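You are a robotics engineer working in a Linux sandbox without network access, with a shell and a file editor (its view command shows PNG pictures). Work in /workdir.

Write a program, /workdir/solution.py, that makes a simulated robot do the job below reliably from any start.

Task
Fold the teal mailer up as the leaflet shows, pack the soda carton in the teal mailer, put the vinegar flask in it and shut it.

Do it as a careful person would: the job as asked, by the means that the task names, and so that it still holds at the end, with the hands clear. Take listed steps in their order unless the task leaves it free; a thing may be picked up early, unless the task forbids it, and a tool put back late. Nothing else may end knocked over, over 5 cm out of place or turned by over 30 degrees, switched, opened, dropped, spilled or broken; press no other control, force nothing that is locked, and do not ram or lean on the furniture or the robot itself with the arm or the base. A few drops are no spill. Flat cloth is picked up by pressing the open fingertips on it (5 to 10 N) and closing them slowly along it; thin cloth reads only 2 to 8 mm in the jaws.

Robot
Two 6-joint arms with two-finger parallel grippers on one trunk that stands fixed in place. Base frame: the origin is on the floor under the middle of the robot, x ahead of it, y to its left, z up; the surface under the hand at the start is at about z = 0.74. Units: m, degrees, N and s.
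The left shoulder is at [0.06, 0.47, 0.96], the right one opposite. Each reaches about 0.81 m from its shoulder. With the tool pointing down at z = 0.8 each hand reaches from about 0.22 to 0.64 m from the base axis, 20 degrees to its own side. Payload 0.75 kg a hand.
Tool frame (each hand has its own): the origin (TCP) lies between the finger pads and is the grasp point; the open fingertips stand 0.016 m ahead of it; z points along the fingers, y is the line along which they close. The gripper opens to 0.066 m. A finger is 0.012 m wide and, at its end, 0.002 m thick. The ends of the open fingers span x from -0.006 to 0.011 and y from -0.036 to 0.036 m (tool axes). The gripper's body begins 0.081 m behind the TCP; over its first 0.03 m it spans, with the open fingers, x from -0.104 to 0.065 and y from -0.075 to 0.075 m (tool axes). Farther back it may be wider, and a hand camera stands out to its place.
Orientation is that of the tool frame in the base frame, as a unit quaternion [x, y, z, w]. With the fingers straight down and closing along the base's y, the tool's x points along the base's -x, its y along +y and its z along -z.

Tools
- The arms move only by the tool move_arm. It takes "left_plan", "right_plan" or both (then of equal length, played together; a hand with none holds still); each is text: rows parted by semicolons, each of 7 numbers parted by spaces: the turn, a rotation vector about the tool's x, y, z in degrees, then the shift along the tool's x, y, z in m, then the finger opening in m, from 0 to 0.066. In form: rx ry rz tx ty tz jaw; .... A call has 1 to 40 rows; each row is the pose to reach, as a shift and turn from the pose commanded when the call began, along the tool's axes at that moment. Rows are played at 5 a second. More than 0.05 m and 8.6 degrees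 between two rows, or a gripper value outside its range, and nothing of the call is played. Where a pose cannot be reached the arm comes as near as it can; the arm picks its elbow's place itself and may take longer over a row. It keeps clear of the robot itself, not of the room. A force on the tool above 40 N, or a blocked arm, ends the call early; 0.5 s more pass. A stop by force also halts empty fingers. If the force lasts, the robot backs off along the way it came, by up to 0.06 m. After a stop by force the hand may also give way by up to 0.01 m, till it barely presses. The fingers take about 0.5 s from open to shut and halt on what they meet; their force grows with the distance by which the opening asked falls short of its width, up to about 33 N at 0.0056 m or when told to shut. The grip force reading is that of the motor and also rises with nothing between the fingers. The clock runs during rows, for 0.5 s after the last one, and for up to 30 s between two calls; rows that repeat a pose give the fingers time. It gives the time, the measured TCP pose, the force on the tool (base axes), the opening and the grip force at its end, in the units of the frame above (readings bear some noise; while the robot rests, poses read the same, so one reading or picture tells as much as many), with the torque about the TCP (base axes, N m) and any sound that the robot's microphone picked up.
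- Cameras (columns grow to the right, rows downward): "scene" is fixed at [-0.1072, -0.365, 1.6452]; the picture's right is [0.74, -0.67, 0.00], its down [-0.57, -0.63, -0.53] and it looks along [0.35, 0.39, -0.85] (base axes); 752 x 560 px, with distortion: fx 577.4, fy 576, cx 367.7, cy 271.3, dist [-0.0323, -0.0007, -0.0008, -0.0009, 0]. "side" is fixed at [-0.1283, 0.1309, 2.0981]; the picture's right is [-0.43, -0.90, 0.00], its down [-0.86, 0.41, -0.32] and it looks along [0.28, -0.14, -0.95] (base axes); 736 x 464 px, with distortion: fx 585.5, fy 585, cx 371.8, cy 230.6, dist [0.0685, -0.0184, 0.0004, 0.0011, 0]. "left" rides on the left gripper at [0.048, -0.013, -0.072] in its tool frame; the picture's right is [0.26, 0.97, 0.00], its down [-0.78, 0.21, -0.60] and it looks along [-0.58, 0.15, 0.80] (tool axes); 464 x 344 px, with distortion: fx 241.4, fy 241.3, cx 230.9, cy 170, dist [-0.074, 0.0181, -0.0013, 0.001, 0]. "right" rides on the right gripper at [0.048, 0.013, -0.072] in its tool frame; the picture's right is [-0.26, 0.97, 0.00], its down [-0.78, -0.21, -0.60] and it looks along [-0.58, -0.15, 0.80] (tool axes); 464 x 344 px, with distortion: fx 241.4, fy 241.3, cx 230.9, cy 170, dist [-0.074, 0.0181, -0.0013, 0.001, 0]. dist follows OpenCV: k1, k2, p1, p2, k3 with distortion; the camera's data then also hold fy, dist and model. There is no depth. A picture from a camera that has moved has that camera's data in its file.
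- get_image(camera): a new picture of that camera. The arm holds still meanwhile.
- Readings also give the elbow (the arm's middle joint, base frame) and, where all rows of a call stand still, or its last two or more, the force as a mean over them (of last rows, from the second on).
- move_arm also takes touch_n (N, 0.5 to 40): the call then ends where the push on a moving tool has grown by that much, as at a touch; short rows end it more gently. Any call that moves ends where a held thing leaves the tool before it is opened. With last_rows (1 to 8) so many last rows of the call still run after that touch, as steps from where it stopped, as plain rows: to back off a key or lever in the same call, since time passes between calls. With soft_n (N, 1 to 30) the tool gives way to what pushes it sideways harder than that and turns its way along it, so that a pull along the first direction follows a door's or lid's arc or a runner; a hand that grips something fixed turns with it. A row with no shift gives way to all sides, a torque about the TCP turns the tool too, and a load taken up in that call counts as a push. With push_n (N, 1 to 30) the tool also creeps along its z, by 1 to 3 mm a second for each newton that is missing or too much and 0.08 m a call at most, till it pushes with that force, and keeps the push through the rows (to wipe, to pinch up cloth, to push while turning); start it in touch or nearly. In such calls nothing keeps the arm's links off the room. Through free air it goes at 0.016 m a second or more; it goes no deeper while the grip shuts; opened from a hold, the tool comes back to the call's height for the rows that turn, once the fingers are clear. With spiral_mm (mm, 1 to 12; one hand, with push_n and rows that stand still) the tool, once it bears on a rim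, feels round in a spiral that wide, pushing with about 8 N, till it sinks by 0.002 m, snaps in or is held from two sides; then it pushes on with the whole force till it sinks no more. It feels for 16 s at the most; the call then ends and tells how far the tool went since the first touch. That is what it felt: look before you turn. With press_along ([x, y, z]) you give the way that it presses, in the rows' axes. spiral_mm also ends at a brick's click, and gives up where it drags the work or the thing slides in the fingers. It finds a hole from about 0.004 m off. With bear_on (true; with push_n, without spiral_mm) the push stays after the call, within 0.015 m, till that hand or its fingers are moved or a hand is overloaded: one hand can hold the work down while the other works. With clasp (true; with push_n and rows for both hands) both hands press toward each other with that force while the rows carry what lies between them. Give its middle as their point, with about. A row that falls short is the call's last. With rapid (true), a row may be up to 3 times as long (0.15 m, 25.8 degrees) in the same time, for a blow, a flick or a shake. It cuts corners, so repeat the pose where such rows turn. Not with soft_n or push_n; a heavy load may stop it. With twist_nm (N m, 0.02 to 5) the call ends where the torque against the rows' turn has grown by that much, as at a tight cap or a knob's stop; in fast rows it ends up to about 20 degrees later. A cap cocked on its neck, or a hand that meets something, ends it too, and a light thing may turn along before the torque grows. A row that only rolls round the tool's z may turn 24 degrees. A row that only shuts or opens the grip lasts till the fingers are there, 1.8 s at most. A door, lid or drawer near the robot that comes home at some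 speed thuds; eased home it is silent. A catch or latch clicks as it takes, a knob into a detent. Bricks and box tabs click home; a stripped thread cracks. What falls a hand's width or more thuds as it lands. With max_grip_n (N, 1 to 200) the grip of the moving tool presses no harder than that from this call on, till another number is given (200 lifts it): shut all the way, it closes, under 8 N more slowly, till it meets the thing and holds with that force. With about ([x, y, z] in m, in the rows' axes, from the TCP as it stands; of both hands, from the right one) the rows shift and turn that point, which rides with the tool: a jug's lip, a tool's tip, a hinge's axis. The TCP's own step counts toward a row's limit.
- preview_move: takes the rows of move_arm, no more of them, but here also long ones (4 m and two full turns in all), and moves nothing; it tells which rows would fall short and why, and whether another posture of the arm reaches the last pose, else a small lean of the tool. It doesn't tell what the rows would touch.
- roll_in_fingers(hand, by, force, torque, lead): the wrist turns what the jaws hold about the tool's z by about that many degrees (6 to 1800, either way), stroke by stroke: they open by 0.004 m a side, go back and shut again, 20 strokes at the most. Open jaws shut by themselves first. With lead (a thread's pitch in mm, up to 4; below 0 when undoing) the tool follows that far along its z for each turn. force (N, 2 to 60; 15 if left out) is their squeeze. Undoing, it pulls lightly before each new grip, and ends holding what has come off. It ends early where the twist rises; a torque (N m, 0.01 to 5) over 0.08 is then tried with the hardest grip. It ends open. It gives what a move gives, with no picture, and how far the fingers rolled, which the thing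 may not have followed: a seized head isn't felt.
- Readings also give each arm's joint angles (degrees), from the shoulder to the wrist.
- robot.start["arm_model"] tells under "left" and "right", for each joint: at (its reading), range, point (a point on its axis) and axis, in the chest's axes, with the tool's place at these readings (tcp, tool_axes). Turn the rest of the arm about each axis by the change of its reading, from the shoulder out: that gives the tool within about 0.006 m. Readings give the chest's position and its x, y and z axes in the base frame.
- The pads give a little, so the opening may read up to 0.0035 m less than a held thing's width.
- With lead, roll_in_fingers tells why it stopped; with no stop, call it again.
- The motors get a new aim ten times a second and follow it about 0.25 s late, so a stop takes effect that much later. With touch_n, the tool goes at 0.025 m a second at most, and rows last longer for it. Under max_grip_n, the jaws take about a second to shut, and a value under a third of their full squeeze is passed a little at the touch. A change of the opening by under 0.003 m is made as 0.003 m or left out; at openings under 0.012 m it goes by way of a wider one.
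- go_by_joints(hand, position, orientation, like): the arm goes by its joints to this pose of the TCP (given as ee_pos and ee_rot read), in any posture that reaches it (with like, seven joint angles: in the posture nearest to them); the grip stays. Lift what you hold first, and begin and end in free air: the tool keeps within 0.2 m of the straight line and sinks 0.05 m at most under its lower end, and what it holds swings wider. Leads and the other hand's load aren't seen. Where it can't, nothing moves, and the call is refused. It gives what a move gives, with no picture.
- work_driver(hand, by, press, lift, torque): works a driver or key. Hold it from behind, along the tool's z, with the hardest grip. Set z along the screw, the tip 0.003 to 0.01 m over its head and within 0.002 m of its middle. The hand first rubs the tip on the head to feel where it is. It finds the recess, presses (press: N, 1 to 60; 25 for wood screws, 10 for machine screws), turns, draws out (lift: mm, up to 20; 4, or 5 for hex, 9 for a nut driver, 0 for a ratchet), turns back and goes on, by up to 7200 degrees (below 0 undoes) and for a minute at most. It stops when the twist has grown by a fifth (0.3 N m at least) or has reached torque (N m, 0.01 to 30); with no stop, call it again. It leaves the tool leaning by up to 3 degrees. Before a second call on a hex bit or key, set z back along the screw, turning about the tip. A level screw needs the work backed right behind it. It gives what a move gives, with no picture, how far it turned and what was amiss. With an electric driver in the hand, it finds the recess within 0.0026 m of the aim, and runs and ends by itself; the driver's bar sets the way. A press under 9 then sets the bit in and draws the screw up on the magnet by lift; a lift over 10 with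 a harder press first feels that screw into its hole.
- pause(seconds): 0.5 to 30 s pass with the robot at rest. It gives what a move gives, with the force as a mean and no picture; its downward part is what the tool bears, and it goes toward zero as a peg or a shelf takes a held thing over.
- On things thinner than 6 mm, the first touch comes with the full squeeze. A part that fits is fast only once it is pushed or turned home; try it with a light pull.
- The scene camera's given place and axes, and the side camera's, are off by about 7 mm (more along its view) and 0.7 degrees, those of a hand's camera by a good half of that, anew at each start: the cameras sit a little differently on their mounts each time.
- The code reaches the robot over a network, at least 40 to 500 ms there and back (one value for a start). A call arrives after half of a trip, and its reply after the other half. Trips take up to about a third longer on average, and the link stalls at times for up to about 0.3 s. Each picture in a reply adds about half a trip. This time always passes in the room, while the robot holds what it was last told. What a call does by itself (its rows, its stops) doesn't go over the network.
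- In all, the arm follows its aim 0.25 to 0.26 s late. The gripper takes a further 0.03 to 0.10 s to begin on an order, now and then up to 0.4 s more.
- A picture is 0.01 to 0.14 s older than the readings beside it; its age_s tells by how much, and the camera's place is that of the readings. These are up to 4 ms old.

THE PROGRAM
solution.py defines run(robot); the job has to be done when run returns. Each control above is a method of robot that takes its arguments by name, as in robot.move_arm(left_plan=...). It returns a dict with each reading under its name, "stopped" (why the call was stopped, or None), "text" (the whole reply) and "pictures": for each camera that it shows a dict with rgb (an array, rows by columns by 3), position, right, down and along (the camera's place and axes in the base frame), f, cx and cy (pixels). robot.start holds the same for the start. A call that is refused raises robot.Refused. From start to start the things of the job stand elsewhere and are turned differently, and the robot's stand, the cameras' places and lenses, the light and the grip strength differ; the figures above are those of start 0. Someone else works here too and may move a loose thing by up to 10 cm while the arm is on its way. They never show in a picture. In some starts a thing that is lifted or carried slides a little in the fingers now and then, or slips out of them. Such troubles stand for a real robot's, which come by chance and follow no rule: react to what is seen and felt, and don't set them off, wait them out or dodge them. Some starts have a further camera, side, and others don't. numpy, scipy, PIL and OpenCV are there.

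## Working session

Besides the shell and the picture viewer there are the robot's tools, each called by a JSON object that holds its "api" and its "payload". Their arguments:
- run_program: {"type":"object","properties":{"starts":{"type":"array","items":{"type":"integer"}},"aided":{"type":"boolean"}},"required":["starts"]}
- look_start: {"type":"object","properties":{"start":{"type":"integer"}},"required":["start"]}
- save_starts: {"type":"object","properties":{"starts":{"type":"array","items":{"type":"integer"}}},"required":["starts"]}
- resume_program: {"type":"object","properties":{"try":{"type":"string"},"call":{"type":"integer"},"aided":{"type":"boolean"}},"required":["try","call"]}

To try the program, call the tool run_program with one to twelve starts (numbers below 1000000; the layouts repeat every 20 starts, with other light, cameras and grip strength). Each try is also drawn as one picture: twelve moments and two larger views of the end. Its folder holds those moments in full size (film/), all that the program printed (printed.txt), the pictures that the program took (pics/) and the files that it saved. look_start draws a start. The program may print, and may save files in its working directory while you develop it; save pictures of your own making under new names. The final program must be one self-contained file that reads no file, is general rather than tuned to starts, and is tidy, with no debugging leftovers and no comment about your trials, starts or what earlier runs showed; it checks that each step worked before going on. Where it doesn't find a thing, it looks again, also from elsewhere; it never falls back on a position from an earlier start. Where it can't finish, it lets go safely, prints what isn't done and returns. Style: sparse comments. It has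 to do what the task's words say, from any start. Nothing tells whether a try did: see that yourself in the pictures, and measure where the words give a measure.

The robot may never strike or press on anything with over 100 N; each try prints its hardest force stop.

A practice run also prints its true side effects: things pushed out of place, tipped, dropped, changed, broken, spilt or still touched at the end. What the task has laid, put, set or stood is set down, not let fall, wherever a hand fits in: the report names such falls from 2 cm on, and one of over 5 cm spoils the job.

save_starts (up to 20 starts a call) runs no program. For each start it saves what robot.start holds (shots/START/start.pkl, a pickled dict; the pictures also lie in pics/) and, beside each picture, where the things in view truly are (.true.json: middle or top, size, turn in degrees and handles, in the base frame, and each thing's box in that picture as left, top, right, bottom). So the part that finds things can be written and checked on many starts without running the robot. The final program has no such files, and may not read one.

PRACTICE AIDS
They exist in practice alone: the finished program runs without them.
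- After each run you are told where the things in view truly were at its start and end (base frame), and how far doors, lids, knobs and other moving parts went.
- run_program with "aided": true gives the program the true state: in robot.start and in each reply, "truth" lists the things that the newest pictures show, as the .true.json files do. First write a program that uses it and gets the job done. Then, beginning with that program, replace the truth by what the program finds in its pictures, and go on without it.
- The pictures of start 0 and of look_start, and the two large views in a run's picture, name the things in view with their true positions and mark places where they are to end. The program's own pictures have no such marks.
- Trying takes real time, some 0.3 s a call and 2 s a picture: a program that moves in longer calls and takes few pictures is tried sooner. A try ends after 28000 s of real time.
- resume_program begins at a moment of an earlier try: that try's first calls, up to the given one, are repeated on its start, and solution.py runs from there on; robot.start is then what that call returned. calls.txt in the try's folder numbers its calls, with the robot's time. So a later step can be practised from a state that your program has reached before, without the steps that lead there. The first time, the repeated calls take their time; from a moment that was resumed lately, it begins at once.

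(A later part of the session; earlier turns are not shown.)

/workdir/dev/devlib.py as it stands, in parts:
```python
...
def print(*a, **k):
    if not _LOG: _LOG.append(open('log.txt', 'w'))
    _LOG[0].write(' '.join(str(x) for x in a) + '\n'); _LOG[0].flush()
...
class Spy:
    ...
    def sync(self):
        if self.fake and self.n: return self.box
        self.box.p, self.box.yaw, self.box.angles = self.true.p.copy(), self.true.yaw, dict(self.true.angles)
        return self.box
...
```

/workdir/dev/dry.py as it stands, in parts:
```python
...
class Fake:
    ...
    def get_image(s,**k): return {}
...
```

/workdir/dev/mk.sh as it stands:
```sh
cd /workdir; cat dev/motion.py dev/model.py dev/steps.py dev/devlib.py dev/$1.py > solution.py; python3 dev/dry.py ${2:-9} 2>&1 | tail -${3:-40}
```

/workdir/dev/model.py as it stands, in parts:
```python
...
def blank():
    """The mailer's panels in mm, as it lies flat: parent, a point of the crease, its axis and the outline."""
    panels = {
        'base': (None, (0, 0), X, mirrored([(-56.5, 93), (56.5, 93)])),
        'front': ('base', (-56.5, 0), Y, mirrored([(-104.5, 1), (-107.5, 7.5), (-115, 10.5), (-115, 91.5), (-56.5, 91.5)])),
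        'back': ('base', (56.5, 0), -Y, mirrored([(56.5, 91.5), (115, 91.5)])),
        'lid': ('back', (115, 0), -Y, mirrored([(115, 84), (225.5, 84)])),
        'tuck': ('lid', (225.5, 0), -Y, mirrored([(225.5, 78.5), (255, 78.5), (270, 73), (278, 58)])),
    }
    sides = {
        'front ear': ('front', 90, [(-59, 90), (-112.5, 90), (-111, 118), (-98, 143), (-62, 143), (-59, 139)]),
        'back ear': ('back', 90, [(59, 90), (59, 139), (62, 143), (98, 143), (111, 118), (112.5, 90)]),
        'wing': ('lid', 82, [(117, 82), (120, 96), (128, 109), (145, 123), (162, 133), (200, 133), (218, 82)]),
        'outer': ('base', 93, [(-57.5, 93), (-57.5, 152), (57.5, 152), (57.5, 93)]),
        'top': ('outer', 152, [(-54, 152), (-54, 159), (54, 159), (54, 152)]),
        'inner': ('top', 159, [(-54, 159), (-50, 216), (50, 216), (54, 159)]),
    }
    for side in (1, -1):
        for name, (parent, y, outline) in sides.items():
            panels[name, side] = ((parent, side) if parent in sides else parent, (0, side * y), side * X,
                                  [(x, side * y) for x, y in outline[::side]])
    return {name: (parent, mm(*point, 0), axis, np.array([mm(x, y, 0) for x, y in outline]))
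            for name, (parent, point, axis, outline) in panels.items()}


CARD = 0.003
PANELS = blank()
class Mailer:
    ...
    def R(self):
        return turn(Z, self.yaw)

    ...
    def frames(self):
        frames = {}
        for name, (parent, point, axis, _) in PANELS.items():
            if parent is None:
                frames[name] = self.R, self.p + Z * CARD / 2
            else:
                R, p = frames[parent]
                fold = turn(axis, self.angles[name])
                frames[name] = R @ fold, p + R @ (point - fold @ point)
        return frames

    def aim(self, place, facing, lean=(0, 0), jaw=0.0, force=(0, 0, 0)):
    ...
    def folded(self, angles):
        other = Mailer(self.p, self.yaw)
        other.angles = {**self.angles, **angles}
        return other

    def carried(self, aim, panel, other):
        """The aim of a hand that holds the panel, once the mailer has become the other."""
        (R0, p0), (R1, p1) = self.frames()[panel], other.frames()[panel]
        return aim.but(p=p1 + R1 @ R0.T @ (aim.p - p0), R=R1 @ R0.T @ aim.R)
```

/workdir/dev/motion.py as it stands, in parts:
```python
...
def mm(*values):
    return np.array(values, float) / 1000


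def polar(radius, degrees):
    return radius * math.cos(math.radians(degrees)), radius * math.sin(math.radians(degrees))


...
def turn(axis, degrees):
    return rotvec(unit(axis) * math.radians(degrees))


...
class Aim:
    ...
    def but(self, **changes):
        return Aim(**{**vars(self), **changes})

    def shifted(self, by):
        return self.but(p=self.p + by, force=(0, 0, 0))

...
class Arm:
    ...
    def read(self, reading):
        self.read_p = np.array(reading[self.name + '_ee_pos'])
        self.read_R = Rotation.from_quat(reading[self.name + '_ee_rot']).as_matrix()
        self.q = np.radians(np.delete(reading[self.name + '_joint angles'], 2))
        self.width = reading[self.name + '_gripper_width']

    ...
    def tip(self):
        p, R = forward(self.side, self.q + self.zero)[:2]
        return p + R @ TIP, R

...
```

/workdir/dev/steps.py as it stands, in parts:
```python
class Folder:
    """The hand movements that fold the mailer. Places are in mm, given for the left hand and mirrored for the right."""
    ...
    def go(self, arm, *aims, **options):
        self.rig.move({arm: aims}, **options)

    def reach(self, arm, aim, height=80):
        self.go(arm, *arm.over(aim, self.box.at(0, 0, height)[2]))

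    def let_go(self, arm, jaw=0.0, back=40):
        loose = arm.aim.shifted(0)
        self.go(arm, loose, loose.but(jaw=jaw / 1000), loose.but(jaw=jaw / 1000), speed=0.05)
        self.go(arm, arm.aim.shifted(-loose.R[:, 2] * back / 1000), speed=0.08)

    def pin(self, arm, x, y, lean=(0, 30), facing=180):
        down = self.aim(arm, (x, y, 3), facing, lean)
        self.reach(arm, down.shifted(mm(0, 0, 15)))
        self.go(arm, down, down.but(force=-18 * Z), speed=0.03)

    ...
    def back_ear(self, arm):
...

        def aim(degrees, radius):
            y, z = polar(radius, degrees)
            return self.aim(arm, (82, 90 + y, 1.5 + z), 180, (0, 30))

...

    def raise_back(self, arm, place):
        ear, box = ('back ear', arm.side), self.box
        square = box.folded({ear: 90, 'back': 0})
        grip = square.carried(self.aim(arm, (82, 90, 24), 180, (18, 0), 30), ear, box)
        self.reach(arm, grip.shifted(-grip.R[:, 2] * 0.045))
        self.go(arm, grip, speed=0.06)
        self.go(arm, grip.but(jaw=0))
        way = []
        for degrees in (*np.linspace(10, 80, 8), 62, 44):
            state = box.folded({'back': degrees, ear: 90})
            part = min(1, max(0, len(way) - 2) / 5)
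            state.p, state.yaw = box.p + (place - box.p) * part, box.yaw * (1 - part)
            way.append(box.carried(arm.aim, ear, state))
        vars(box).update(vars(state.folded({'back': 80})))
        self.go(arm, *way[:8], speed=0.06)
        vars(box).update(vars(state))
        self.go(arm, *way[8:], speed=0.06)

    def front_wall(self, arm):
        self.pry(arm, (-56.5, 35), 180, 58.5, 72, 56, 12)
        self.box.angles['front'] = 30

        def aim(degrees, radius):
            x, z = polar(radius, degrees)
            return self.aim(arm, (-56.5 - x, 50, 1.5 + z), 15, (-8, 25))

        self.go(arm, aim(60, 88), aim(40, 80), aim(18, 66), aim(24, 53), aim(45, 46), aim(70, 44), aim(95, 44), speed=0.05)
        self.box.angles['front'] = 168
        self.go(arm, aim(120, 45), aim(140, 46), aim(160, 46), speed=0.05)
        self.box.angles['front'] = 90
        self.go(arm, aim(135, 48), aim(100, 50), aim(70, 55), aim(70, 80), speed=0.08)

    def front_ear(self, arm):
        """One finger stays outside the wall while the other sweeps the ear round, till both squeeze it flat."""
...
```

View /workdir/runs/018_start9/film.png

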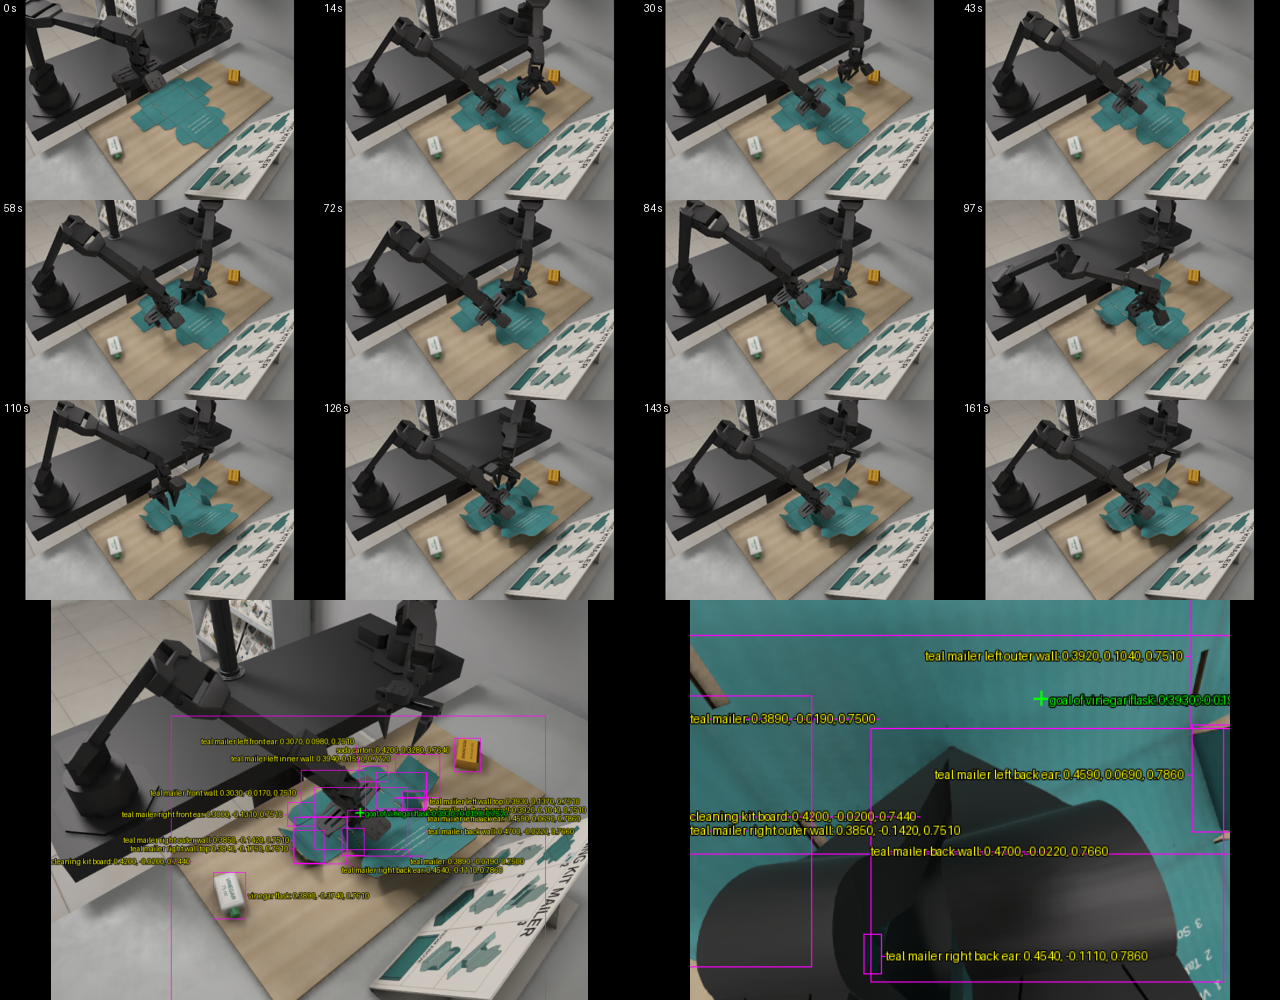

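View /workdir/start0/pics/000_side.png

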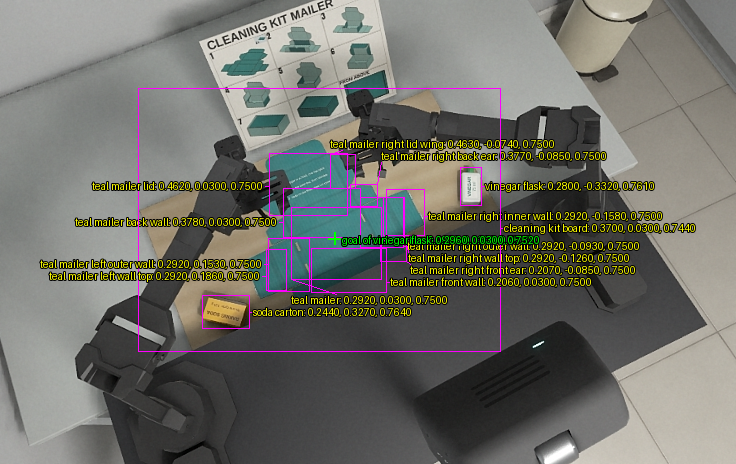

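```bash
cd /workdir; cat > dev/e12.py <<'EOF'
RESUME = (18, 46)
def experiment(rig, spy):
    B, A, box = rig.left, rig.right, spy.box
    f = Folder(rig, box)
    def pry(arm, y, facing, lean, jaw, push, press, aside=0):
        spy.sync()
        print('--', y, 'facing', facing, 'lean', lean, 'push', push, press, aside)
        out = -X; crease = (-56.5, y); radius = 58.5
        def aim(degrees, push=0.0, press=0.0, gap=0.0):
            along, against = (np.column_stack([out, Z]) @ polar(1, part * degrees) for part in (1, 0.7))
            pad = f.aim(arm, [*crease, 0] + along * radius + out * gap, facing, lean * out[:2] + [0, aside], jaw, -push * against - press * Z)
            return pad.but(p=pad.p + pad.R[:, 1] * np.sign(pad.R[2, 1]) * pad.jaw / 2)
        f.reach(arm, aim(0, gap=9).shifted(mm(0, 0, 15)), 80 if abs(facing - last[0]) > 1 else 20); last[0] = facing
        f.go(arm, aim(0, gap=9), aim(0, 0, press, gap=9), speed=0.03)
        f.go(arm, aim(0, 0, press), aim(0, push + 1, press), aim(0, push + 1, press), speed=0.03)
        f.go(arm, aim(11, push), speed=0.035)
        f.go(arm, aim(11), aim(11, gap=12).shifted(mm(0, 0, 5)), speed=0.06)
    last = [0]
    pry(B, 60, 90, 8, 45, 7, 2)
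    pry(B, 60, 90, 8, 45, 4, 2)
    pry(B, 35, 90, 8, 56, 4, 2, 12)
    pry(B, 35, 270, 8, 45, 7, 2)
    pry(B, 35, 270, 8, 45, 4, 2)
    pry(B, 35, 270, 4, 45, 4, 4)
EOF
sh dev/mk.sh e12
```

```text
47 r rail-back earR 8
49 l f--front -1
54 l f--front -1
59 l f--front -1
64 l f+-front -1
69 l f+-front -1
73 l f--front 0
74 l f+-front -1
dry ok 58 s 76 calls
```

{"api": "resume_program", "payload": {"try": "018_start9", "call": 46, "aided": true}}

```text
start 9: the program ran to its end; ended at 176 s after 30 calls; force stops 0; side effects: ck box is still touched; picture: runs/019_start9/film.png
truly, at the start (base frame, m): teal mailer middle [0.342, -0.02, 0.75], turned -90.0 degrees; soda carton middle [0.42, 0.328, 0.764], turned 124.0 degrees; teal mailer inside top [0.346, -0.02, 0.752], turned -90.0 degrees; vinegar flask middle [0.389, -0.374, 0.761], turned -18.0 degrees; teal mailer left wall top middle [0.342, 0.136, 0.75], turned to -0.0 degrees (shut 90.0, open 0.0); teal mailer left inner wall middle [0.342, 0.168, 0.75], turned to -0.0 degrees (shut 90.0, open 0.0); teal mailer left outer wall middle [0.342, 0.103, 0.75], turned to 0.0 degrees (shut 90.0, open 0.0); teal mailer left front ear middle [0.257, 0.095, 0.75], turned to -0.0 degrees (shut 90.0, open 0.0); teal mailer left back ear middle [0.427, 0.095, 0.75], turned to 0.0 degrees (shut 90.0, open 0.0); teal mailer right inner wall middle [0.342, -0.208, 0.75], turned to -0.0 degrees (shut 90.0, open 0.0); teal mailer right wall top middle [0.342, -0.176, 0.75], turned to -0.0 degrees (shut 90.0, open 0.0); teal mailer right back ear middle [0.427, -0.135, 0.75], turned to 0.0 degrees (shut 90.0, open 0.0); teal mailer right outer wall middle [0.342, -0.143, 0.75], turned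 to 0.0 degrees (shut 90.0, open 0.0); teal mailer front wall middle [0.256, -0.02, 0.75], turned to 0.0 degrees (shut 90.0, open 0.0); teal mailer back wall middle [0.428, -0.02, 0.75], turned to -0.0 degrees (shut 90.0, open 0.0); teal mailer right lid wing middle [0.513, -0.124, 0.75], turned to 0.0 degrees (shut 90.0, open 0.0)
truly, at the end (base frame, m): teal mailer middle [0.391, -0.019, 0.75], turned -93.0 degrees; soda carton middle [0.42, 0.328, 0.764], turned 124.0 degrees; teal mailer inside top [0.395, -0.019, 0.752], turned -93.0 degrees; vinegar flask middle [0.389, -0.374, 0.761], turned -18.0 degrees; cleaning kit board middle [0.42, -0.02, 0.744], turned -90.0 degrees; teal mailer front wall middle [0.305, -0.015, 0.751], turned to 0.9 degrees (shut 90.0, open 0.0); teal mailer back wall middle [0.472, -0.023, 0.766], turned to 30.8 degrees (shut 90.0, open 0.0); teal mailer right back ear middle [0.454, -0.113, 0.786], turned to 89.1 degrees (shut 90.0, open 0.0); teal mailer right outer wall middle [0.384, -0.142, 0.751], turned to 0.1 degrees (shut 90.0, open 0.0); teal mailer left front ear middle [0.312, 0.1, 0.751], turned to 0.1 degrees (shut 90.0, open 0.0); teal mailer right wall top middle [0.383, -0.175, 0.751], turned to 0.7 degrees (shut 90.0, open 0.0); teal mailer right front ear middle [0.3, -0.129, 0.751], turned to 0.1 degrees (shut 90.0, open 0.0); teal mailer left back ear middle [0.463, 0.068, 0.786], turned to 89.0 degrees (shut 90.0, open 0.0); teal mailer right inner wall middle [0.382, -0.197, 0.773], turned to 48.0 degrees (shut 90.0, open 0.0); teal mailer lid middle [0.545, -0.027, 0.809], turned to -0.0 degrees (shut 90.0, open 0.0); teal mailer left outer wall middle [0.397, 0.104, 0.751], turned to 0.0 degrees (shut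 90.0, open 0.0)
truly, parts that move: teal mailer left wall top turns from 90 (shut) to 0 (open) degrees: -0 at the start, -0 to 2.5 on the way, 0.8 at the end; teal mailer left inner wall turns from 90 (shut) to 0 (open) degrees: -0 at the start, -0 to 94.4 on the way, 47.7 at the end; teal mailer left outer wall turns from 90 (shut) to 0 (open) degrees: 0 at the start, -0.1 to 0.1 on the way, 0 at the end; teal mailer left front ear turns from 90 (shut) to 0 (open) degrees: -0 at the start, -0 to 0.1 on the way, 0.1 at the end; teal mailer left back ear turns from 90 (shut) to 0 (open) degrees: 0 at the start, 0 to 172 on the way, 89 at the end; teal mailer right inner wall turns from 90 (shut) to 0 (open) degrees: -0 at the start, -0 to 95.7 on the way, 48 at the end; teal mailer right wall top turns from 90 (shut) to 0 (open) degrees: -0 at the start, -0 to 3.7 on the way, 0.7 at the end; teal mailer right back ear turns from 90 (shut) to 0 (open) degrees: 0 at the start, 0 to 170.3 on the way, 89.1 at the end
```

```bash
cd /workdir; cut -c1-130 runs/019_*/log.txt
```

```text
-- 60 facing 90 lean 8 push 7 2 0
47 l -102,60,18 e -2,1,-2 F 1,-1,2 w 45.0 | FW 1 BW 31 RBE 89 LBE 89 RIW 48 tilt 0/0 carton 420,328,764/124/0 flask 389,-374,761/-
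48 l -102,60,3 e -2,1,1 F -1,4,13 w 45.1 | 
49 l -93,60,3 e 2,-1,2 F -11,6,8 w 46.0 | FW 0
50 l -92,60,14 e 6,2,-3 F -4,-4,-7 w 45.7 | FW 6 BW 30 box 389,-19,-2.0
51 l -104,60,19 e 0,2,-2 F 6,-10,-4 w 45.0 | FW 0
-- 60 facing 90 lean 8 push 4 2 0
52 l -102,60,18 e -1,1,-2 F -3,7,2 w 45.0 | 
53 l -102,60,3 e -1,0,1 F -1,3,10 w 45.2 | 
54 l -93,60,3 e 4,-1,2 F -7,2,9 w 45.4 | 
55 l -92,60,14 e 11,3,1 F 1,-3,-6 w 45.0 | 
56 l -104,60,19 e 0,2,-1 F 3,-7,-4 w 45.0 | 
-- 35 facing 90 lean 8 push 4 2 12
57 l -96,35,19 e -2,1,-2 F 2,-6,-1 w 55.8 | 
58 l -96,35,4 e -2,0,2 F -3,4,12 w 56.0 | 
59 l -87,35,4 e 2,-1,3 F -6,4,9 w 56.2 | 
60 l -86,35,15 e 13,4,0 F -1,-1,-5 w 55.8 | 
61 l -98,35,20 e -1,0,-1 F 5,-9,-5 w 55.8 | 
-- 35 facing 270 lean 8 push 7 2 0
62 l -102,35,18 e 0,2,-2 F 1,-3,3 w 46.8 | 
63 l -102,35,3 e -1,2,0 F -3,8,12 w 43.8 | 
64 l -93,35,3 e 6,-1,1 F -10,6,7 w 44.8 | 
65 l -92,35,14 e 5,0,-2 F -2,-10,-7 w 44.6 | FW 7
66 l -104,35,19 e -2,0,-2 F 5,-10,-4 w 43.8 | FW 0
-- 35 facing 270 lean 8 push 4 2 0
67 l -102,35,18 e -4,0,-2 F -3,6,3 w 43.8 | 
68 l -102,35,3 e -3,-1,1 F 0,0,10 w 44.0 | 
69 l -93,35,3 e 2,-2,1 F -7,4,8 w 44.3 | 
70 l -92,35,14 e 13,5,-2 F 1,0,-5 w 43.8 | 
71 l -104,35,19 e 0,1,-2 F 4,-11,-4 w 43.8 | 
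-- 35 facing 270 lean 4 push 4 4 0
72 l -102,35,17 e -1,0,-2 F -4,11,3 w 43.8 | 
73 l -102,35,2 e 1,-2,1 F 0,0,10 w 43.9 | 
74 l -93,35,2 e -8,-2,1 F -12,9,12 w 44.6 | 
75 l -91,35,13 e 8,4,-4 F 0,-1,-7 w 46.1 | box 390,-19,-3.0
76 l -103,35,18 e 1,2,-2 F 5,-12,-5 w 46.0 | 
```

```bash
cd /workdir; cat > dev/e12.py <<'EOF'
RESUME = (18, 46)
def experiment(rig, spy):
    B, A, box = rig.left, rig.right, spy.box
    f = Folder(rig, box)
    def tell(arm):
        p, R = arm.tip(); p = p - R[:, 1] * np.sign(R[2, 1]) * arm.width / 2
        print('     FW %.1f  edge z %.1f pad' % (spy.true.angles['front'], 58.5 * math.sin(math.radians(spy.true.angles['front']))), (p - spy.true.p) @ spy.true.R * 1000)
    def pry(arm, y, facing, lean, jaw, push, press, upto=13, holds=3):
        spy.sync()
        print('--', y, 'facing', facing, 'lean', lean, 'push', push, press)
        out = -X; crease = (-56.5, y); radius = 58.5
        def aim(degrees, push=0.0, press=0.0, gap=0.0):
            along, against = (np.column_stack([out, Z]) @ polar(1, part * degrees) for part in (1, 0.7))
            pad = f.aim(arm, [*crease, 0] + along * radius + out * gap, facing, lean * out[:2], jaw, -push * against - press * Z)
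            return pad.but(p=pad.p + pad.R[:, 1] * np.sign(pad.R[2, 1]) * pad.jaw / 2)
        f.reach(arm, aim(0, gap=9).shifted(mm(0, 0, 15)), 80 if abs(facing - last[0]) > 1 else 20); last[0] = facing
        f.go(arm, aim(0, gap=9), aim(0, 0, press, gap=9), speed=0.03); tell(arm)
        f.go(arm, aim(0, 0, press), aim(0, push + 1, press), aim(0, push + 1, press), speed=0.03); tell(arm)
        f.go(arm, *(aim(d, push) for d in np.linspace(0, upto, 1 + upto // 12)[1:]), speed=0.035); tell(arm)
        for k in range(holds): f.go(arm, arm.aim); tell(arm)
        f.go(arm, aim(upto), aim(upto, gap=12).shifted(mm(0, 0, 5)), speed=0.06)
    last = [0]
    f.go(A, A.aim.but(force=-26 * Z))
    pry(B, 30, 270, 8, 45, 7, 2)
    pry(B, 30, 270, 8, 45, 10, 2)
    pry(B, 30, 270, 12, 45, 10, 2)
    pry(B, 30, 270, 8, 45, 10, 2, 60, 0)
EOF
sh dev/mk.sh e12
```

```text
47 r rail-back earR 8
50 l f+-front -1
58 l f+-front -1
66 l f+-front -1
74 l f+-front -1
dry ok 54 s 76 calls
```

{"api": "resume_program", "payload": {"try": "018_start9", "call": 46, "aided": true}}

```text
start 9: the program ran to its end; ended at 171 s after 30 calls; force stops 0; side effects: ck box is still touched; picture: runs/020_start9/film.png
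truly, at the start (base frame, m): teal mailer middle [0.342, -0.02, 0.75], turned -90.0 degrees; soda carton middle [0.42, 0.328, 0.764], turned 124.0 degrees; teal mailer inside top [0.346, -0.02, 0.752], turned -90.0 degrees; vinegar flask middle [0.389, -0.374, 0.761], turned -18.0 degrees; teal mailer left wall top middle [0.342, 0.136, 0.75], turned to -0.0 degrees (shut 90.0, open 0.0); teal mailer left inner wall middle [0.342, 0.168, 0.75], turned to -0.0 degrees (shut 90.0, open 0.0); teal mailer left outer wall middle [0.342, 0.103, 0.75], turned to 0.0 degrees (shut 90.0, open 0.0); teal mailer left front ear middle [0.257, 0.095, 0.75], turned to -0.0 degrees (shut 90.0, open 0.0); teal mailer left back ear middle [0.427, 0.095, 0.75], turned to 0.0 degrees (shut 90.0, open 0.0); teal mailer right inner wall middle [0.342, -0.208, 0.75], turned to -0.0 degrees (shut 90.0, open 0.0); teal mailer right wall top middle [0.342, -0.176, 0.75], turned to -0.0 degrees (shut 90.0, open 0.0); teal mailer right back ear middle [0.427, -0.135, 0.75], turned to 0.0 degrees (shut 90.0, open 0.0); teal mailer right outer wall middle [0.342, -0.143, 0.75], turned to 0.0 degrees (shut 90.0, open 0.0); teal mailer front wall middle [0.256, -0.02, 0.75], turned to 0.0 degrees (shut 90.0, open 0.0); teal mailer back wall middle [0.428, -0.02, 0.75], turned to -0.0 degrees (shut 90.0, open 0.0); teal mailer right lid wing middle [0.513, -0.124, 0.75], turned to 0.0 degrees (shut 90.0, open 0.0)
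truly, at the end (base frame, m): teal mailer middle [0.389, -0.019, 0.75], turned -92.0 degrees; soda carton middle [0.42, 0.328, 0.764], turned 124.0 degrees; teal mailer inside top [0.393, -0.019, 0.752], turned -92.0 degrees; vinegar flask middle [0.389, -0.374, 0.761], turned -18.0 degrees; cleaning kit board middle [0.42, -0.02, 0.744], turned -90.0 degrees; teal mailer back wall middle [0.471, -0.022, 0.766], turned to 31.1 degrees (shut 90.0, open 0.0); teal mailer right back ear middle [0.454, -0.111, 0.786], turned to 89.1 degrees (shut 90.0, open 0.0); teal mailer front wall middle [0.304, -0.016, 0.751], turned to 0.7 degrees (shut 90.0, open 0.0); teal mailer right outer wall middle [0.385, -0.142, 0.751], turned to 0.1 degrees (shut 90.0, open 0.0); teal mailer left front ear middle [0.309, 0.099, 0.751], turned to 0.1 degrees (shut 90.0, open 0.0); teal mailer right wall top middle [0.384, -0.175, 0.751], turned to 0.7 degrees (shut 90.0, open 0.0); teal mailer right front ear middle [0.301, -0.131, 0.751], turned to 0.1 degrees (shut 90.0, open 0.0); teal mailer left back ear middle [0.46, 0.069, 0.786], turned to 89.0 degrees (shut 90.0, open 0.0); teal mailer lid middle [0.543, -0.024, 0.809], turned to -0.0 degrees (shut 90.0, open 0.0); teal mailer right inner wall middle [0.383, -0.197, 0.773], turned to 48.0 degrees (shut 90.0, open 0.0); teal mailer left outer wall middle [0.394, 0.104, 0.751], turned to 0.1 degrees (shut 90.0, open 0.0)
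truly, parts that move: teal mailer left wall top turns from 90 (shut) to 0 (open) degrees: -0 at the start, -0 to 0.8 on the way, 0.8 at the end; teal mailer left inner wall turns from 90 (shut) to 0 (open) degrees: -0 at the start, -0 to 47.7 on the way, 47.7 at the end; teal mailer left outer wall turns from 90 (shut) to 0 (open) degrees: 0 at the start, 0 to 0.1 on the way, 0.1 at the end; teal mailer left front ear turns from 90 (shut) to 0 (open) degrees: -0 at the start, -0 to 0.1 on the way, 0.1 at the end; teal mailer left back ear turns from 90 (shut) to 0 (open) degrees: 0 at the start, 0 to 89.1 on the way, 89 at the end; teal mailer right inner wall turns from 90 (shut) to 0 (open) degrees: -0 at the start, -0 to 48.1 on the way, 48 at the end; teal mailer right wall top turns from 90 (shut) to 0 (open) degrees: -0 at the start, -0 to 0.7 on the way, 0.7 at the end; teal mailer right back ear turns from 90 (shut) to 0 (open) degrees: 0 at the start, 0 to 89.2 on the way, 89.1 at the end
```

```bash
cd /workdir; cut -c1-130 runs/020_*/log.txt
```

```text
47 r 22,-32,3 e 1,-1,0 F 0,0,32 w 0.0 | BW 31 RBE 89 FW 1 LIW 47 LBE 89 RIW 48 tilt 0/0 carton 420,328,764/124/0 flask 389,-374,76
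-- 30 facing 270 lean 8 push 7 2
48 l -102,30,18 e -1,2,-2 F 2,0,1 w 45.0 | 
49 l -102,30,3 e -1,2,1 F -2,3,12 w 44.9 | 
     FW 1.0  edge z 1.0 pad [-125.4   31.7    1.1]
50 l -93,30,3 e 3,1,1 F -11,7,7 w 46.0 | FW 0
     FW 0.9  edge z 0.9 pad [-113.4   30.3    1. ]
51 l -91,30,16 e 1,1,-4 F -5,-4,-7 w 45.7 | FW 8
     FW 8.3  edge z 8.4 pad [-114.2   29.9    8.9]
52 l -91,30,16 e 1,2,-4 F -5,-3,-8 w 45.8 | 
     FW 8.7  edge z 8.8 pad [-113.6   30.6    8.9]
53 l -91,30,16 e 2,1,-3 F -5,-3,-8 w 45.8 | FW 9
     FW 9.0  edge z 9.2 pad [-113.7   29.9   10.2]
54 l -91,30,16 e 2,1,-3 F -4,-4,-7 w 45.9 | 
     FW 9.4  edge z 9.6 pad [-113.8   29.9   10.2]
55 l -103,30,21 e -2,1,-2 F 5,-11,-4 w 45.0 | FW 0
-- 30 facing 270 lean 8 push 10 2
56 l -102,30,18 e -2,1,-3 F -2,3,3 w 45.0 | 
57 l -102,30,3 e -2,2,1 F -1,3,13 w 45.1 | 
     FW 0.2  edge z 0.2 pad [-127.4   31.     1.1]
58 l -93,30,3 e 3,0,1 F -15,7,6 w 46.4 | 
     FW 0.2  edge z 0.2 pad [-114.2   29.1    1.4]
59 l -91,30,16 e 2,1,-5 F -8,-7,-6 w 46.4 | FW 6 box 387,-19,-0.5
     FW 6.8  edge z 6.9 pad [-114.2   28.9    8. ]
60 l -91,30,16 e 2,0,-4 F -7,-9,-7 w 46.5 | FW 7
     FW 7.3  edge z 7.4 pad [-114.3   28.5    8.8]
61 l -91,30,16 e 2,1,-5 F -7,-8,-7 w 46.5 | 
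     FW 7.5  edge z 7.6 pad [-113.8   29.5    8.4]
62 l -91,30,16 e 3,1,-4 F -7,-8,-6 w 46.5 | 
     FW 7.7  edge z 7.8 pad [-113.8   29.1    9.3]
63 l -103,30,21 e 0,1,-1 F 5,-11,-5 w 45.0 | FW 0
-- 30 facing 270 lean 12 push 10 2
64 l -102,30,20 e -2,1,-2 F 3,-6,-4 w 45.0 | 
65 l -102,30,5 e -1,4,0 F -2,8,11 w 44.8 | 
     FW 0.4  edge z 0.4 pad [-127.6   31.5    0.5]
66 l -93,30,5 e 4,0,2 F -14,8,7 w 46.3 | 
     FW 0.3  edge z 0.3 pad [-114.1   27.6    1.7]
67 l -91,30,18 e 5,3,-6 F -7,-6,-6 w 46.2 | FW 6 box 389,-19,-2.0
     FW 6.3  edge z 6.4 pad [-114.2   28.2    7.2]
68 l -91,30,18 e 5,3,-5 F -6,-6,-7 w 46.4 | 
     FW 6.6  edge z 6.7 pad [-114.2   27.8    8.1]
69 l -91,30,18 e 5,3,-5 F -7,-6,-8 w 46.4 | 
     FW 6.8  edge z 6.9 pad [-114.3   27.8    8.1]
70 l -91,30,18 e 5,3,-5 F -6,-6,-7 w 46.4 | FW 7
     FW 7.0  edge z 7.1 pad [-114.3   27.8    8.1]
71 l -103,30,23 e 0,1,-2 F 6,-11,-5 w 45.0 | FW 0
-- 30 facing 270 lean 8 push 10 2
72 l -102,30,18 e -1,1,-3 F -5,10,3 w 45.0 | 
73 l -102,30,3 e 0,0,1 F -2,4,10 w 44.9 | 
     FW 0.3  edge z 0.3 pad [-129.4   24.6    1.1]
74 l -93,30,3 e 7,0,2 F -14,8,6 w 46.3 | 
     FW 0.2  edge z 0.2 pad [-113.8   25.6    1.9]
75 l -63,30,54 e 22,16,-5 F -4,8,0 w 45.0 | box 390,-19,-2.0
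     FW 0.7  edge z 0.7 pad [-69.2  41.3  45.5]
76 l -75,30,59 e -1,0,-2 F 6,-12,-3 w 45.0 | box 389,-19,-2.0
```

```bash
cd /workdir; cat > dev/e12.py <<'EOF'
RESUME = (18, 46)
def experiment(rig, spy):
    B, A, box = rig.left, rig.right, spy.box
    f = Folder(rig, box)
    def tell(arm):
        p, R = arm.tip(); p = p - R[:, 1] * np.sign(R[2, 1]) * arm.width / 2
        print('     FW %.1f  edge z %.1f pad' % (spy.true.angles['front'], 58.5 * math.sin(math.radians(spy.true.angles['front']))), (p - spy.true.p) @ spy.true.R * 1000, 'w %.1f' % (arm.width * 1000), np.round(rig.reply['left_wrist_force']))
    def pry(arm, y, facing, lean, jaw, push, press, upto=17):
        spy.sync()
        print('--', y, 'facing', facing, 'lean', lean, 'push', push, press)
        out = -X; crease = (-56.5, y); radius = 58.5
        def aim(degrees, push=0.0, press=0.0, gap=0.0):
            along, against = (np.column_stack([out, Z]) @ polar(1, part * degrees) for part in (1, 0.7))
            pad = f.aim(arm, [*crease, 0] + along * radius + out * gap, facing, lean * out[:2], jaw, -push * against - press * Z)
            return pad.but(p=pad.p + pad.R[:, 1] * np.sign(pad.R[2, 1]) * pad.jaw / 2)
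        f.reach(arm, aim(0, gap=7).shifted(mm(0, 0, 15)), 80 if abs(facing - last[0]) > 1 else 20); last[0] = facing
        f.go(arm, aim(0, gap=7), aim(0), aim(0, 6, 0), speed=0.03); tell(arm)
        f.go(arm, aim(0, 4, press), aim(0, push + 1, press), aim(0, push + 1, press), speed=0.03); tell(arm)
        f.go(arm, aim(0, push + 1, 0), *(aim(d, push) for d in np.linspace(0, upto, 1 + upto // 8)[1:]), speed=0.035); tell(arm)
        f.go(arm, aim(upto), aim(upto, gap=12).shifted(mm(0, 0, 5)), speed=0.06)
    last = [0]
    f.go(A, A.aim.but(force=-26 * Z))
    for k in range(3):
        pry(B, 30, 270, 8, 45, 8, 7)
        pry(B, 30, 270, 2, 45, 8, 7)
    pry(B, 30, 270, 5, 45, 8, 7, 64)
EOF
sh dev/mk.sh e12 9 1
```

```text
dry ok 81 s 82 calls
```

{"api": "resume_program", "payload": {"try": "018_start9", "call": 46, "aided": true}}

```text
start 9: the program ran to its end; ended at 198 s after 36 calls; force stops 0; side effects: ck box is still touched; picture: runs/021_start9/film.png
truly, at the start (base frame, m): teal mailer middle [0.342, -0.02, 0.75], turned -90.0 degrees; soda carton middle [0.42, 0.328, 0.764], turned 124.0 degrees; teal mailer inside top [0.346, -0.02, 0.752], turned -90.0 degrees; vinegar flask middle [0.389, -0.374, 0.761], turned -18.0 degrees; teal mailer left wall top middle [0.342, 0.136, 0.75], turned to -0.0 degrees (shut 90.0, open 0.0); teal mailer left inner wall middle [0.342, 0.168, 0.75], turned to -0.0 degrees (shut 90.0, open 0.0); teal mailer left outer wall middle [0.342, 0.103, 0.75], turned to 0.0 degrees (shut 90.0, open 0.0); teal mailer left front ear middle [0.257, 0.095, 0.75], turned to -0.0 degrees (shut 90.0, open 0.0); teal mailer left back ear middle [0.427, 0.095, 0.75], turned to 0.0 degrees (shut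 90.0, open 0.0); teal mailer right inner wall middle [0.342, -0.208, 0.75], turned to -0.0 degrees (shut 90.0, open 0.0); teal mailer right wall top middle [0.342, -0.176, 0.75], turned to -0.0 degrees (shut 90.0, open 0.0); teal mailer right back ear middle [0.427, -0.135, 0.75], turned to 0.0 degrees (shut 90.0, open 0.0); teal mailer right outer wall middle [0.342, -0.143, 0.75], turned to 0.0 degrees (shut 90.0, open 0.0); teal mailer front wall middle [0.256, -0.02, 0.75], turned to 0.0 degrees (shut 90.0, open 0.0); teal mailer back wall middle [0.428, -0.02, 0.75], turned to -0.0 degrees (shut 90.0, open 0.0); teal mailer right lid wing middle [0.513, -0.124, 0.75], turned to 0.0 degrees (shut 90.0, open 0.0)
truly, at the end (base frame, m): teal mailer middle [0.388, -0.019, 0.75], turned -91.0 degrees; soda carton middle [0.42, 0.328, 0.764], turned 124.0 degrees; teal mailer inside top [0.392, -0.019, 0.752], turned -91.0 degrees; vinegar flask middle [0.389, -0.374, 0.761], turned -18.0 degrees; cleaning kit board middle [0.42, -0.02, 0.744], turned -90.0 degrees; teal mailer back wall middle [0.47, -0.021, 0.766], turned to 31.1 degrees (shut 90.0, open 0.0); teal mailer right back ear middle [0.454, -0.111, 0.786], turned to 89.1 degrees (shut 90.0, open 0.0); teal mailer front wall middle [0.303, -0.017, 0.75], turned to 0.0 degrees (shut 90.0, open 0.0); teal mailer right outer wall middle [0.385, -0.142, 0.751], turned to 0.1 degrees (shut 90.0, open 0.0); teal mailer left front ear middle [0.306, 0.098, 0.751], turned to 0.1 degrees (shut 90.0, open 0.0); teal mailer right wall top middle [0.385, -0.174, 0.751], turned to 0.7 degrees (shut 90.0, open 0.0); teal mailer right front ear middle [0.301, -0.131, 0.751], turned to 0.1 degrees (shut 90.0, open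 0.0); teal mailer left back ear middle [0.458, 0.07, 0.786], turned to 89.0 degrees (shut 90.0, open 0.0); teal mailer left outer wall middle [0.391, 0.104, 0.751], turned to 0.1 degrees (shut 90.0, open 0.0); teal mailer lid middle [0.542, -0.022, 0.809], turned to -0.1 degrees (shut 90.0, open 0.0); teal mailer right inner wall middle [0.384, -0.197, 0.772], turned to 48.0 degrees (shut 90.0, open 0.0)
truly, parts that move: teal mailer left wall top turns from 90 (shut) to 0 (open) degrees: -0 at the start, -0 to 0.8 on the way, 0.8 at the end; teal mailer left inner wall turns from 90 (shut) to 0 (open) degrees: -0 at the start, -0 to 47.7 on the way, 47.7 at the end; teal mailer left outer wall turns from 90 (shut) to 0 (open) degrees: 0 at the start, 0 to 0.1 on the way, 0.1 at the end; teal mailer left front ear turns from 90 (shut) to 0 (open) degrees: -0 at the start, -0 to 0.1 on the way, 0.1 at the end; teal mailer left back ear turns from 90 (shut) to 0 (open) degrees: 0 at the start, 0 to 89.1 on the way, 89 at the end; teal mailer right inner wall turns from 90 (shut) to 0 (open) degrees: -0 at the start, -0 to 48.1 on the way, 48 at the end; teal mailer right wall top turns from 90 (shut) to 0 (open) degrees: -0 at the start, -0 to 0.7 on the way, 0.7 at the end; teal mailer right back ear turns from 90 (shut) to 0 (open) degrees: 0 at the start, 0 to 89.2 on the way, 89.1 at the end
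```

```bash
cd /workdir; cut -c1-130 runs/021_*/log.txt | grep -v '^[0-9]'
```

```text
-- 30 facing 270 lean 8 push 8 7
     FW 1.0  edge z 1.0 pad [-113.6   29.1    1.5] w 45.7 [-10.   6.   4.]
     FW 0.9  edge z 0.9 pad [-114.    29.1    1.5] w 46.1 [-9.  0. 10.]
     FW 10.8  edge z 11.0 pad [-114.    28.8   11.5] w 45.9 [-5. -4. -8.]
-- 30 facing 270 lean 2 push 8 7
     FW -0.0  edge z -0.0 pad [-114.6   26.1    2.2] w 45.2 [-9.  8.  5.]
     FW -0.0  edge z -0.0 pad [-114.1   26.1    2.2] w 45.2 [-8. -5. 14.]
     FW 0.8  edge z 0.8 pad [-87.2  39.2  16.3] w 45.0 [ 1. -1. -5.]
-- 30 facing 270 lean 8 push 8 7
     FW 0.8  edge z 0.8 pad [-114.3   26.7    1. ] w 45.6 [-9.  8.  5.]
     FW 0.7  edge z 0.7 pad [-114.1   27.1    1. ] w 45.9 [-12.   6.  10.]
     FW 10.9  edge z 11.1 pad [-113.9   26.6   11.5] w 45.9 [-5. -7. -8.]
-- 30 facing 270 lean 2 push 8 7
     FW -0.0  edge z -0.0 pad [-114.5   24.     2.2] w 45.2 [-9.  6.  5.]
     FW -0.0  edge z -0.0 pad [-114.6   24.1    2.2] w 45.1 [-11.   3.  11.]
     FW 0.7  edge z 0.7 pad [-85.9  37.5  17.7] w 45.0 [ 3. -5. -4.]
-- 30 facing 270 lean 8 push 8 7
     FW 0.7  edge z 0.7 pad [-113.9   26.7    1.5] w 45.7 [-7.  3.  5.]
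     FW 0.6  edge z 0.6 pad [-114.2   26.5    1. ] w 46.0 [-9.  1. 13.]
     FW 3.4  edge z 3.5 pad [-113.9   27.5   12. ] w 45.5 [-4. -1. -6.]
-- 30 facing 270 lean 2 push 8 7
     FW -0.0  edge z -0.0 pad [-114.2   26.7    2.2] w 45.5 [-10.  10.   6.]
     FW -0.0  edge z -0.0 pad [-114.5   26.7    2.7] w 45.4 [-12.   2.  14.]
     FW 0.5  edge z 0.5 pad [-87.5  40.   15. ] w 45.0 [ 0. -0. -5.]
-- 30 facing 270 lean 5 push 8 7
     FW 0.5  edge z 0.5 pad [-114.    27.1    1.8] w 45.7 [-5.  1.  4.]
     FW 0.4  edge z 0.4 pad [-114.1   26.9    1.8] w 46.1 [-11.   4.  12.]
     FW 0.0  edge z 0.0 pad [-70.4  39.3  44.8] w 45.0 [-7.  9.  1.]
```

```bash
cd /workdir
python3 - <<'EOF'
s=open('dev/model.py').read()
s=s.replace("'base': (None, (0, 0), X,","'base': (None, (56.5, 0), Y,")
s=s.replace("""        frames = {}
        for name, (parent, point, axis, _) in PANELS.items():
            if parent is None:
                frames[name] = self.R, self.p + Z * CARD / 2
            else:
                R, p = frames[parent]
                fold = turn(axis, self.angles[name])
                frames[name] = R @ fold, p + R @ (point - fold @ point)
        return frames
""","""        frames = {}
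        for name, (parent, point, axis, _) in PANELS.items():
            R, p = frames[parent] if parent else (self.R, self.p + Z * CARD / 2)
            fold = turn(axis, self.angles[name])
            frames[name] = R @ fold, p + R @ (point - fold @ point)
        return frames
""")
open('dev/model.py','w').write(s)
s=open('dev/steps.py').read()
a=s.index("    def front_wall(self, arm):"); b=s.index("        def aim(degrees, radius):\n            x, z")
s=s[:a]+'''    def crank(self, arm, panel, *stages, **options):
        """Takes the mailer through these sets of crease angles by the panel that the hand holds."""
        start, way = self.box.folded({}), []
        for stage in stages:
            before = dict(self.box.angles)
            for part in np.linspace(0, 1, 2 + int(max(abs(stage[key] - before[key]) for key in stage) / 12))[1:]:
                self.box.angles.update({key: before[key] + (stage[key] - before[key]) * part for key in stage})
                way.append(start.carried(arm.aim, panel, self.box))
        self.go(arm, *way, speed=0.06, **options)

    def take_front(self, arm):
        upright = self.box.folded({'base': 0, 'front': 90})
        tilt = self.box.angles['base'] - 9
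        held = self.box.folded({'base': tilt, 'back': tilt, 'front': 55 - tilt})
        grip = upright.carried(self.aim(arm, (-56.5, 45, 31.5), 90, jaw=66), 'front', held)
        self.reach(arm, grip.shifted(-grip.R[:, 2] * 0.05), 130)
        self.go(arm, grip, speed=0.06)
        self.box.angles.update(held.angles)
        self.go(arm, grip.but(jaw=0.03), grip.but(jaw=0.015), grip.but(jaw=0), grip.but(jaw=0))

    def front_wall(self, arm):
'''+s[b:]
s=s.replace("self.go(arm, aim(60, 88), aim(40, 80), aim(18, 66), aim(24, 53), aim(45, 46), aim(70, 44), aim(95, 44), speed=0.05)",
"self.reach(arm, aim(40, 85))\n        self.go(arm, aim(22, 66), aim(30, 53), aim(45, 46), aim(70, 44), aim(95, 44), speed=0.05)")
open('dev/steps.py','w').write(s)
EOF
cat > dev/e12.py <<'EOF'
RESUME = (18, 40)
def experiment(rig, spy):
    B, A, box = rig.left, rig.right, spy.box
    f = Folder(rig, box)
    def look(*arms):
        for a in arms: spy.get_image(camera=getattr(a, 'name', a))
        spy.sync()
    def view(arm):
        f.reach(arm, f.aim(arm, (-40, 150, 110), 110, (-10, 20), 66), 100); look(arm)
    box.angles['back'] = 44
    f.crank(A, ('back ear', A.side), {'back': 31}, {'base': 31})
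    spy.get_image(camera='left')
    f.take_front(B)
    f.let_go(A, 30, 55)
    f.reach(A, f.aim(A, (-10, 170, 130), 110, (-10, 20), 66), 100); spy.get_image(camera='right')
    f.crank(B, 'front', {'base': 0, 'front': 85, 'back': 31}); spy.get_image(camera='right')
    f.crank(B, 'front', {'front': 120}); spy.get_image(camera='right')
    f.crank(B, 'front', {'front': 72})
    f.let_go(B, 40, 45); look(A)
    f.pin(A, 22, 32, (0, 21)); look(B)
    f.front_wall(B); view(B)
    f.front_ear(B); view(B)
EOF
DRAW=44,50,52 sh dev/mk.sh e12
```

```text
41 r f+-back earR -1; r f--back earR -1
45 l f+-front -1; l f--front -1
Traceback (most recent call last):
  File "/workdir/dev/dry.py", line 43, in <module>
    try: S.run(f)
         ~~~~~^^^
  File "/workdir/solution.py", line 528, in run
    experiment(rig, spy)
    ~~~~~~~~~~^^^^^^^^^^
  File "/workdir/solution.py", line 546, in experiment
    f.let_go(A, 30, 55)
    ~~~~~~~~^^^^^^^^^^^
  File "/workdir/solution.py", line 306, in let_go
    self.go(arm, arm.aim.shifted(-loose.R[:, 2] * back / 1000), speed=0.08)
    ~~~~~~~^^^^^^^^^^^^^^^^^^^^^^^^^^^^^^^^^^^^^^^^^^^^^^^^^^^^^^^^^^^^^^^^
  File "/workdir/solution.py", line 298, in go
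    self.rig.move({arm: aims}, **options)
    ~~~~~~~~~~~~~^^^^^^^^^^^^^^^^^^^^^^^^
  File "/workdir/solution.py", line 209, in move
    rows = {arm.name + '_plan': arm.rows(plan[first:first + 40]) for arm, plan in plans.items()}
                                ~~~~~~~~^^^^^^^^^^^^^^^^^^^^^^^^
  File "/workdir/dev/dry.py", line 10, in nrows
    def nrows(self,aims): played[self.name]=aims; return orows(self,aims)
                                                         ~~~~~^^^^^^^^^^^
  File "/workdir/solution.py", line 176, in rows
    raise Failed(f'the {self.name} hand cannot reach {aim.p.round(3)} {np.degrees(self.commanded).round()}')
solution.Failed: the right hand cannot reach [ 0.5 -0.1  0.8] [ 38.  71.  16.   8. 104.  36.]
```

```bash
cd /workdir; python3 - <<'EOF'
s=open('dev/steps.py').read()
a=s.index("    def raise_back(self, arm, place):"); b=s.index("    def take_front(self, arm):")
s=s[:a]+'''    def crank(self, arm, panel, angles, place=None):
        """Brings the mailer to these crease angles, and squarely to the place, by the panel that the hand holds."""
        box, way = self.box, []
        start = box.folded({})
        for part in np.linspace(0, 1, 2 + int(max(abs(angles[key] - start.angles[key]) for key in angles) / 12))[1:]:
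            box.angles.update({key: start.angles[key] * (1 - part) + angles[key] * part for key in angles})
            if place is not None:
                ahead = min(1.0, 1.3 * part)
                box.p, box.yaw = start.p + (place - start.p) * ahead, start.yaw * (1 - ahead)
            way.append(start.carried(arm.aim, panel, box))
        self.go(arm, *way, speed=0.06)

    def take_back(self, arm):
        ear, box = ('back ear', arm.side), self.box
        square = box.folded({ear: 90, 'back': 0})
        grip = square.carried(self.aim(arm, (82, 90, 24), 180, (18, 0), 30), ear, box)
        self.reach(arm, grip.shifted(-grip.R[:, 2] * 0.045))
        self.go(arm, grip, speed=0.06)
        self.go(arm, grip.but(jaw=0))

'''+s[b:]
s=s.replace("tilt = self.box.angles['base'] - 9","tilt = self.box.angles['base'] - 8").replace("'front': 55 - tilt","'front': 60 - tilt")
open('dev/steps.py','w').write(s)
EOF
cat > dev/e12.py <<'EOF'
RESUME = (18, 37)
def experiment(rig, spy):
    B, A, box = rig.left, rig.right, spy.box
    f = Folder(rig, box)
    def look(*arms):
        for a in arms: spy.get_image(camera=getattr(a, 'name', a))
        spy.sync()
    def view(arm):
        f.reach(arm, f.aim(arm, (-40, 150, 110), 110, (-10, 20), 66), 100); look(arm)
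    ear = 'back ear', A.side
    f.crank(A, ear, {'back': 84}, np.array([0.34, -0.02, 0.749]))
    f.crank(A, ear, {'back': 33})
    f.crank(A, ear, {'base': 33})
    spy.get_image(camera='left')
    f.take_front(B)
    f.let_go(A, 30, 55)
    f.reach(A, f.aim(A, (-10, 170, 130), 110, (-10, 20), 66), 100); spy.get_image(camera='right')
    f.crank(B, 'front', {'base': 0, 'front': 90, 'back': 33}); spy.get_image(camera='right')
    f.crank(B, 'front', {'front': 120}); spy.get_image(camera='right')
    f.crank(B, 'front', {'front': 75})
    f.let_go(B, 40, 45); look(A)
    f.pin(A, 22, 32, (0, 21)); look(B)
    f.front_wall(B); view(B)
    f.front_ear(B); view(B)
EOF
DRAW=43,49,51 sh dev/mk.sh e12
```

```text
38 r cam-board 4; r motor-plate 5; r cam-front 1; r cam-front earR 2; r cam-outerR 4; r f+-back earR -1; r f--back earR -1
44 l f+-front -2; l f--front -2
49 l f+-front -1; l f--front -1
61 l rail-plate -4
66 l cam-plate 3
67 l f--front -1
69 l f+-front 1; l f+-front earL -1
dry ok 72 s 72 calls
```

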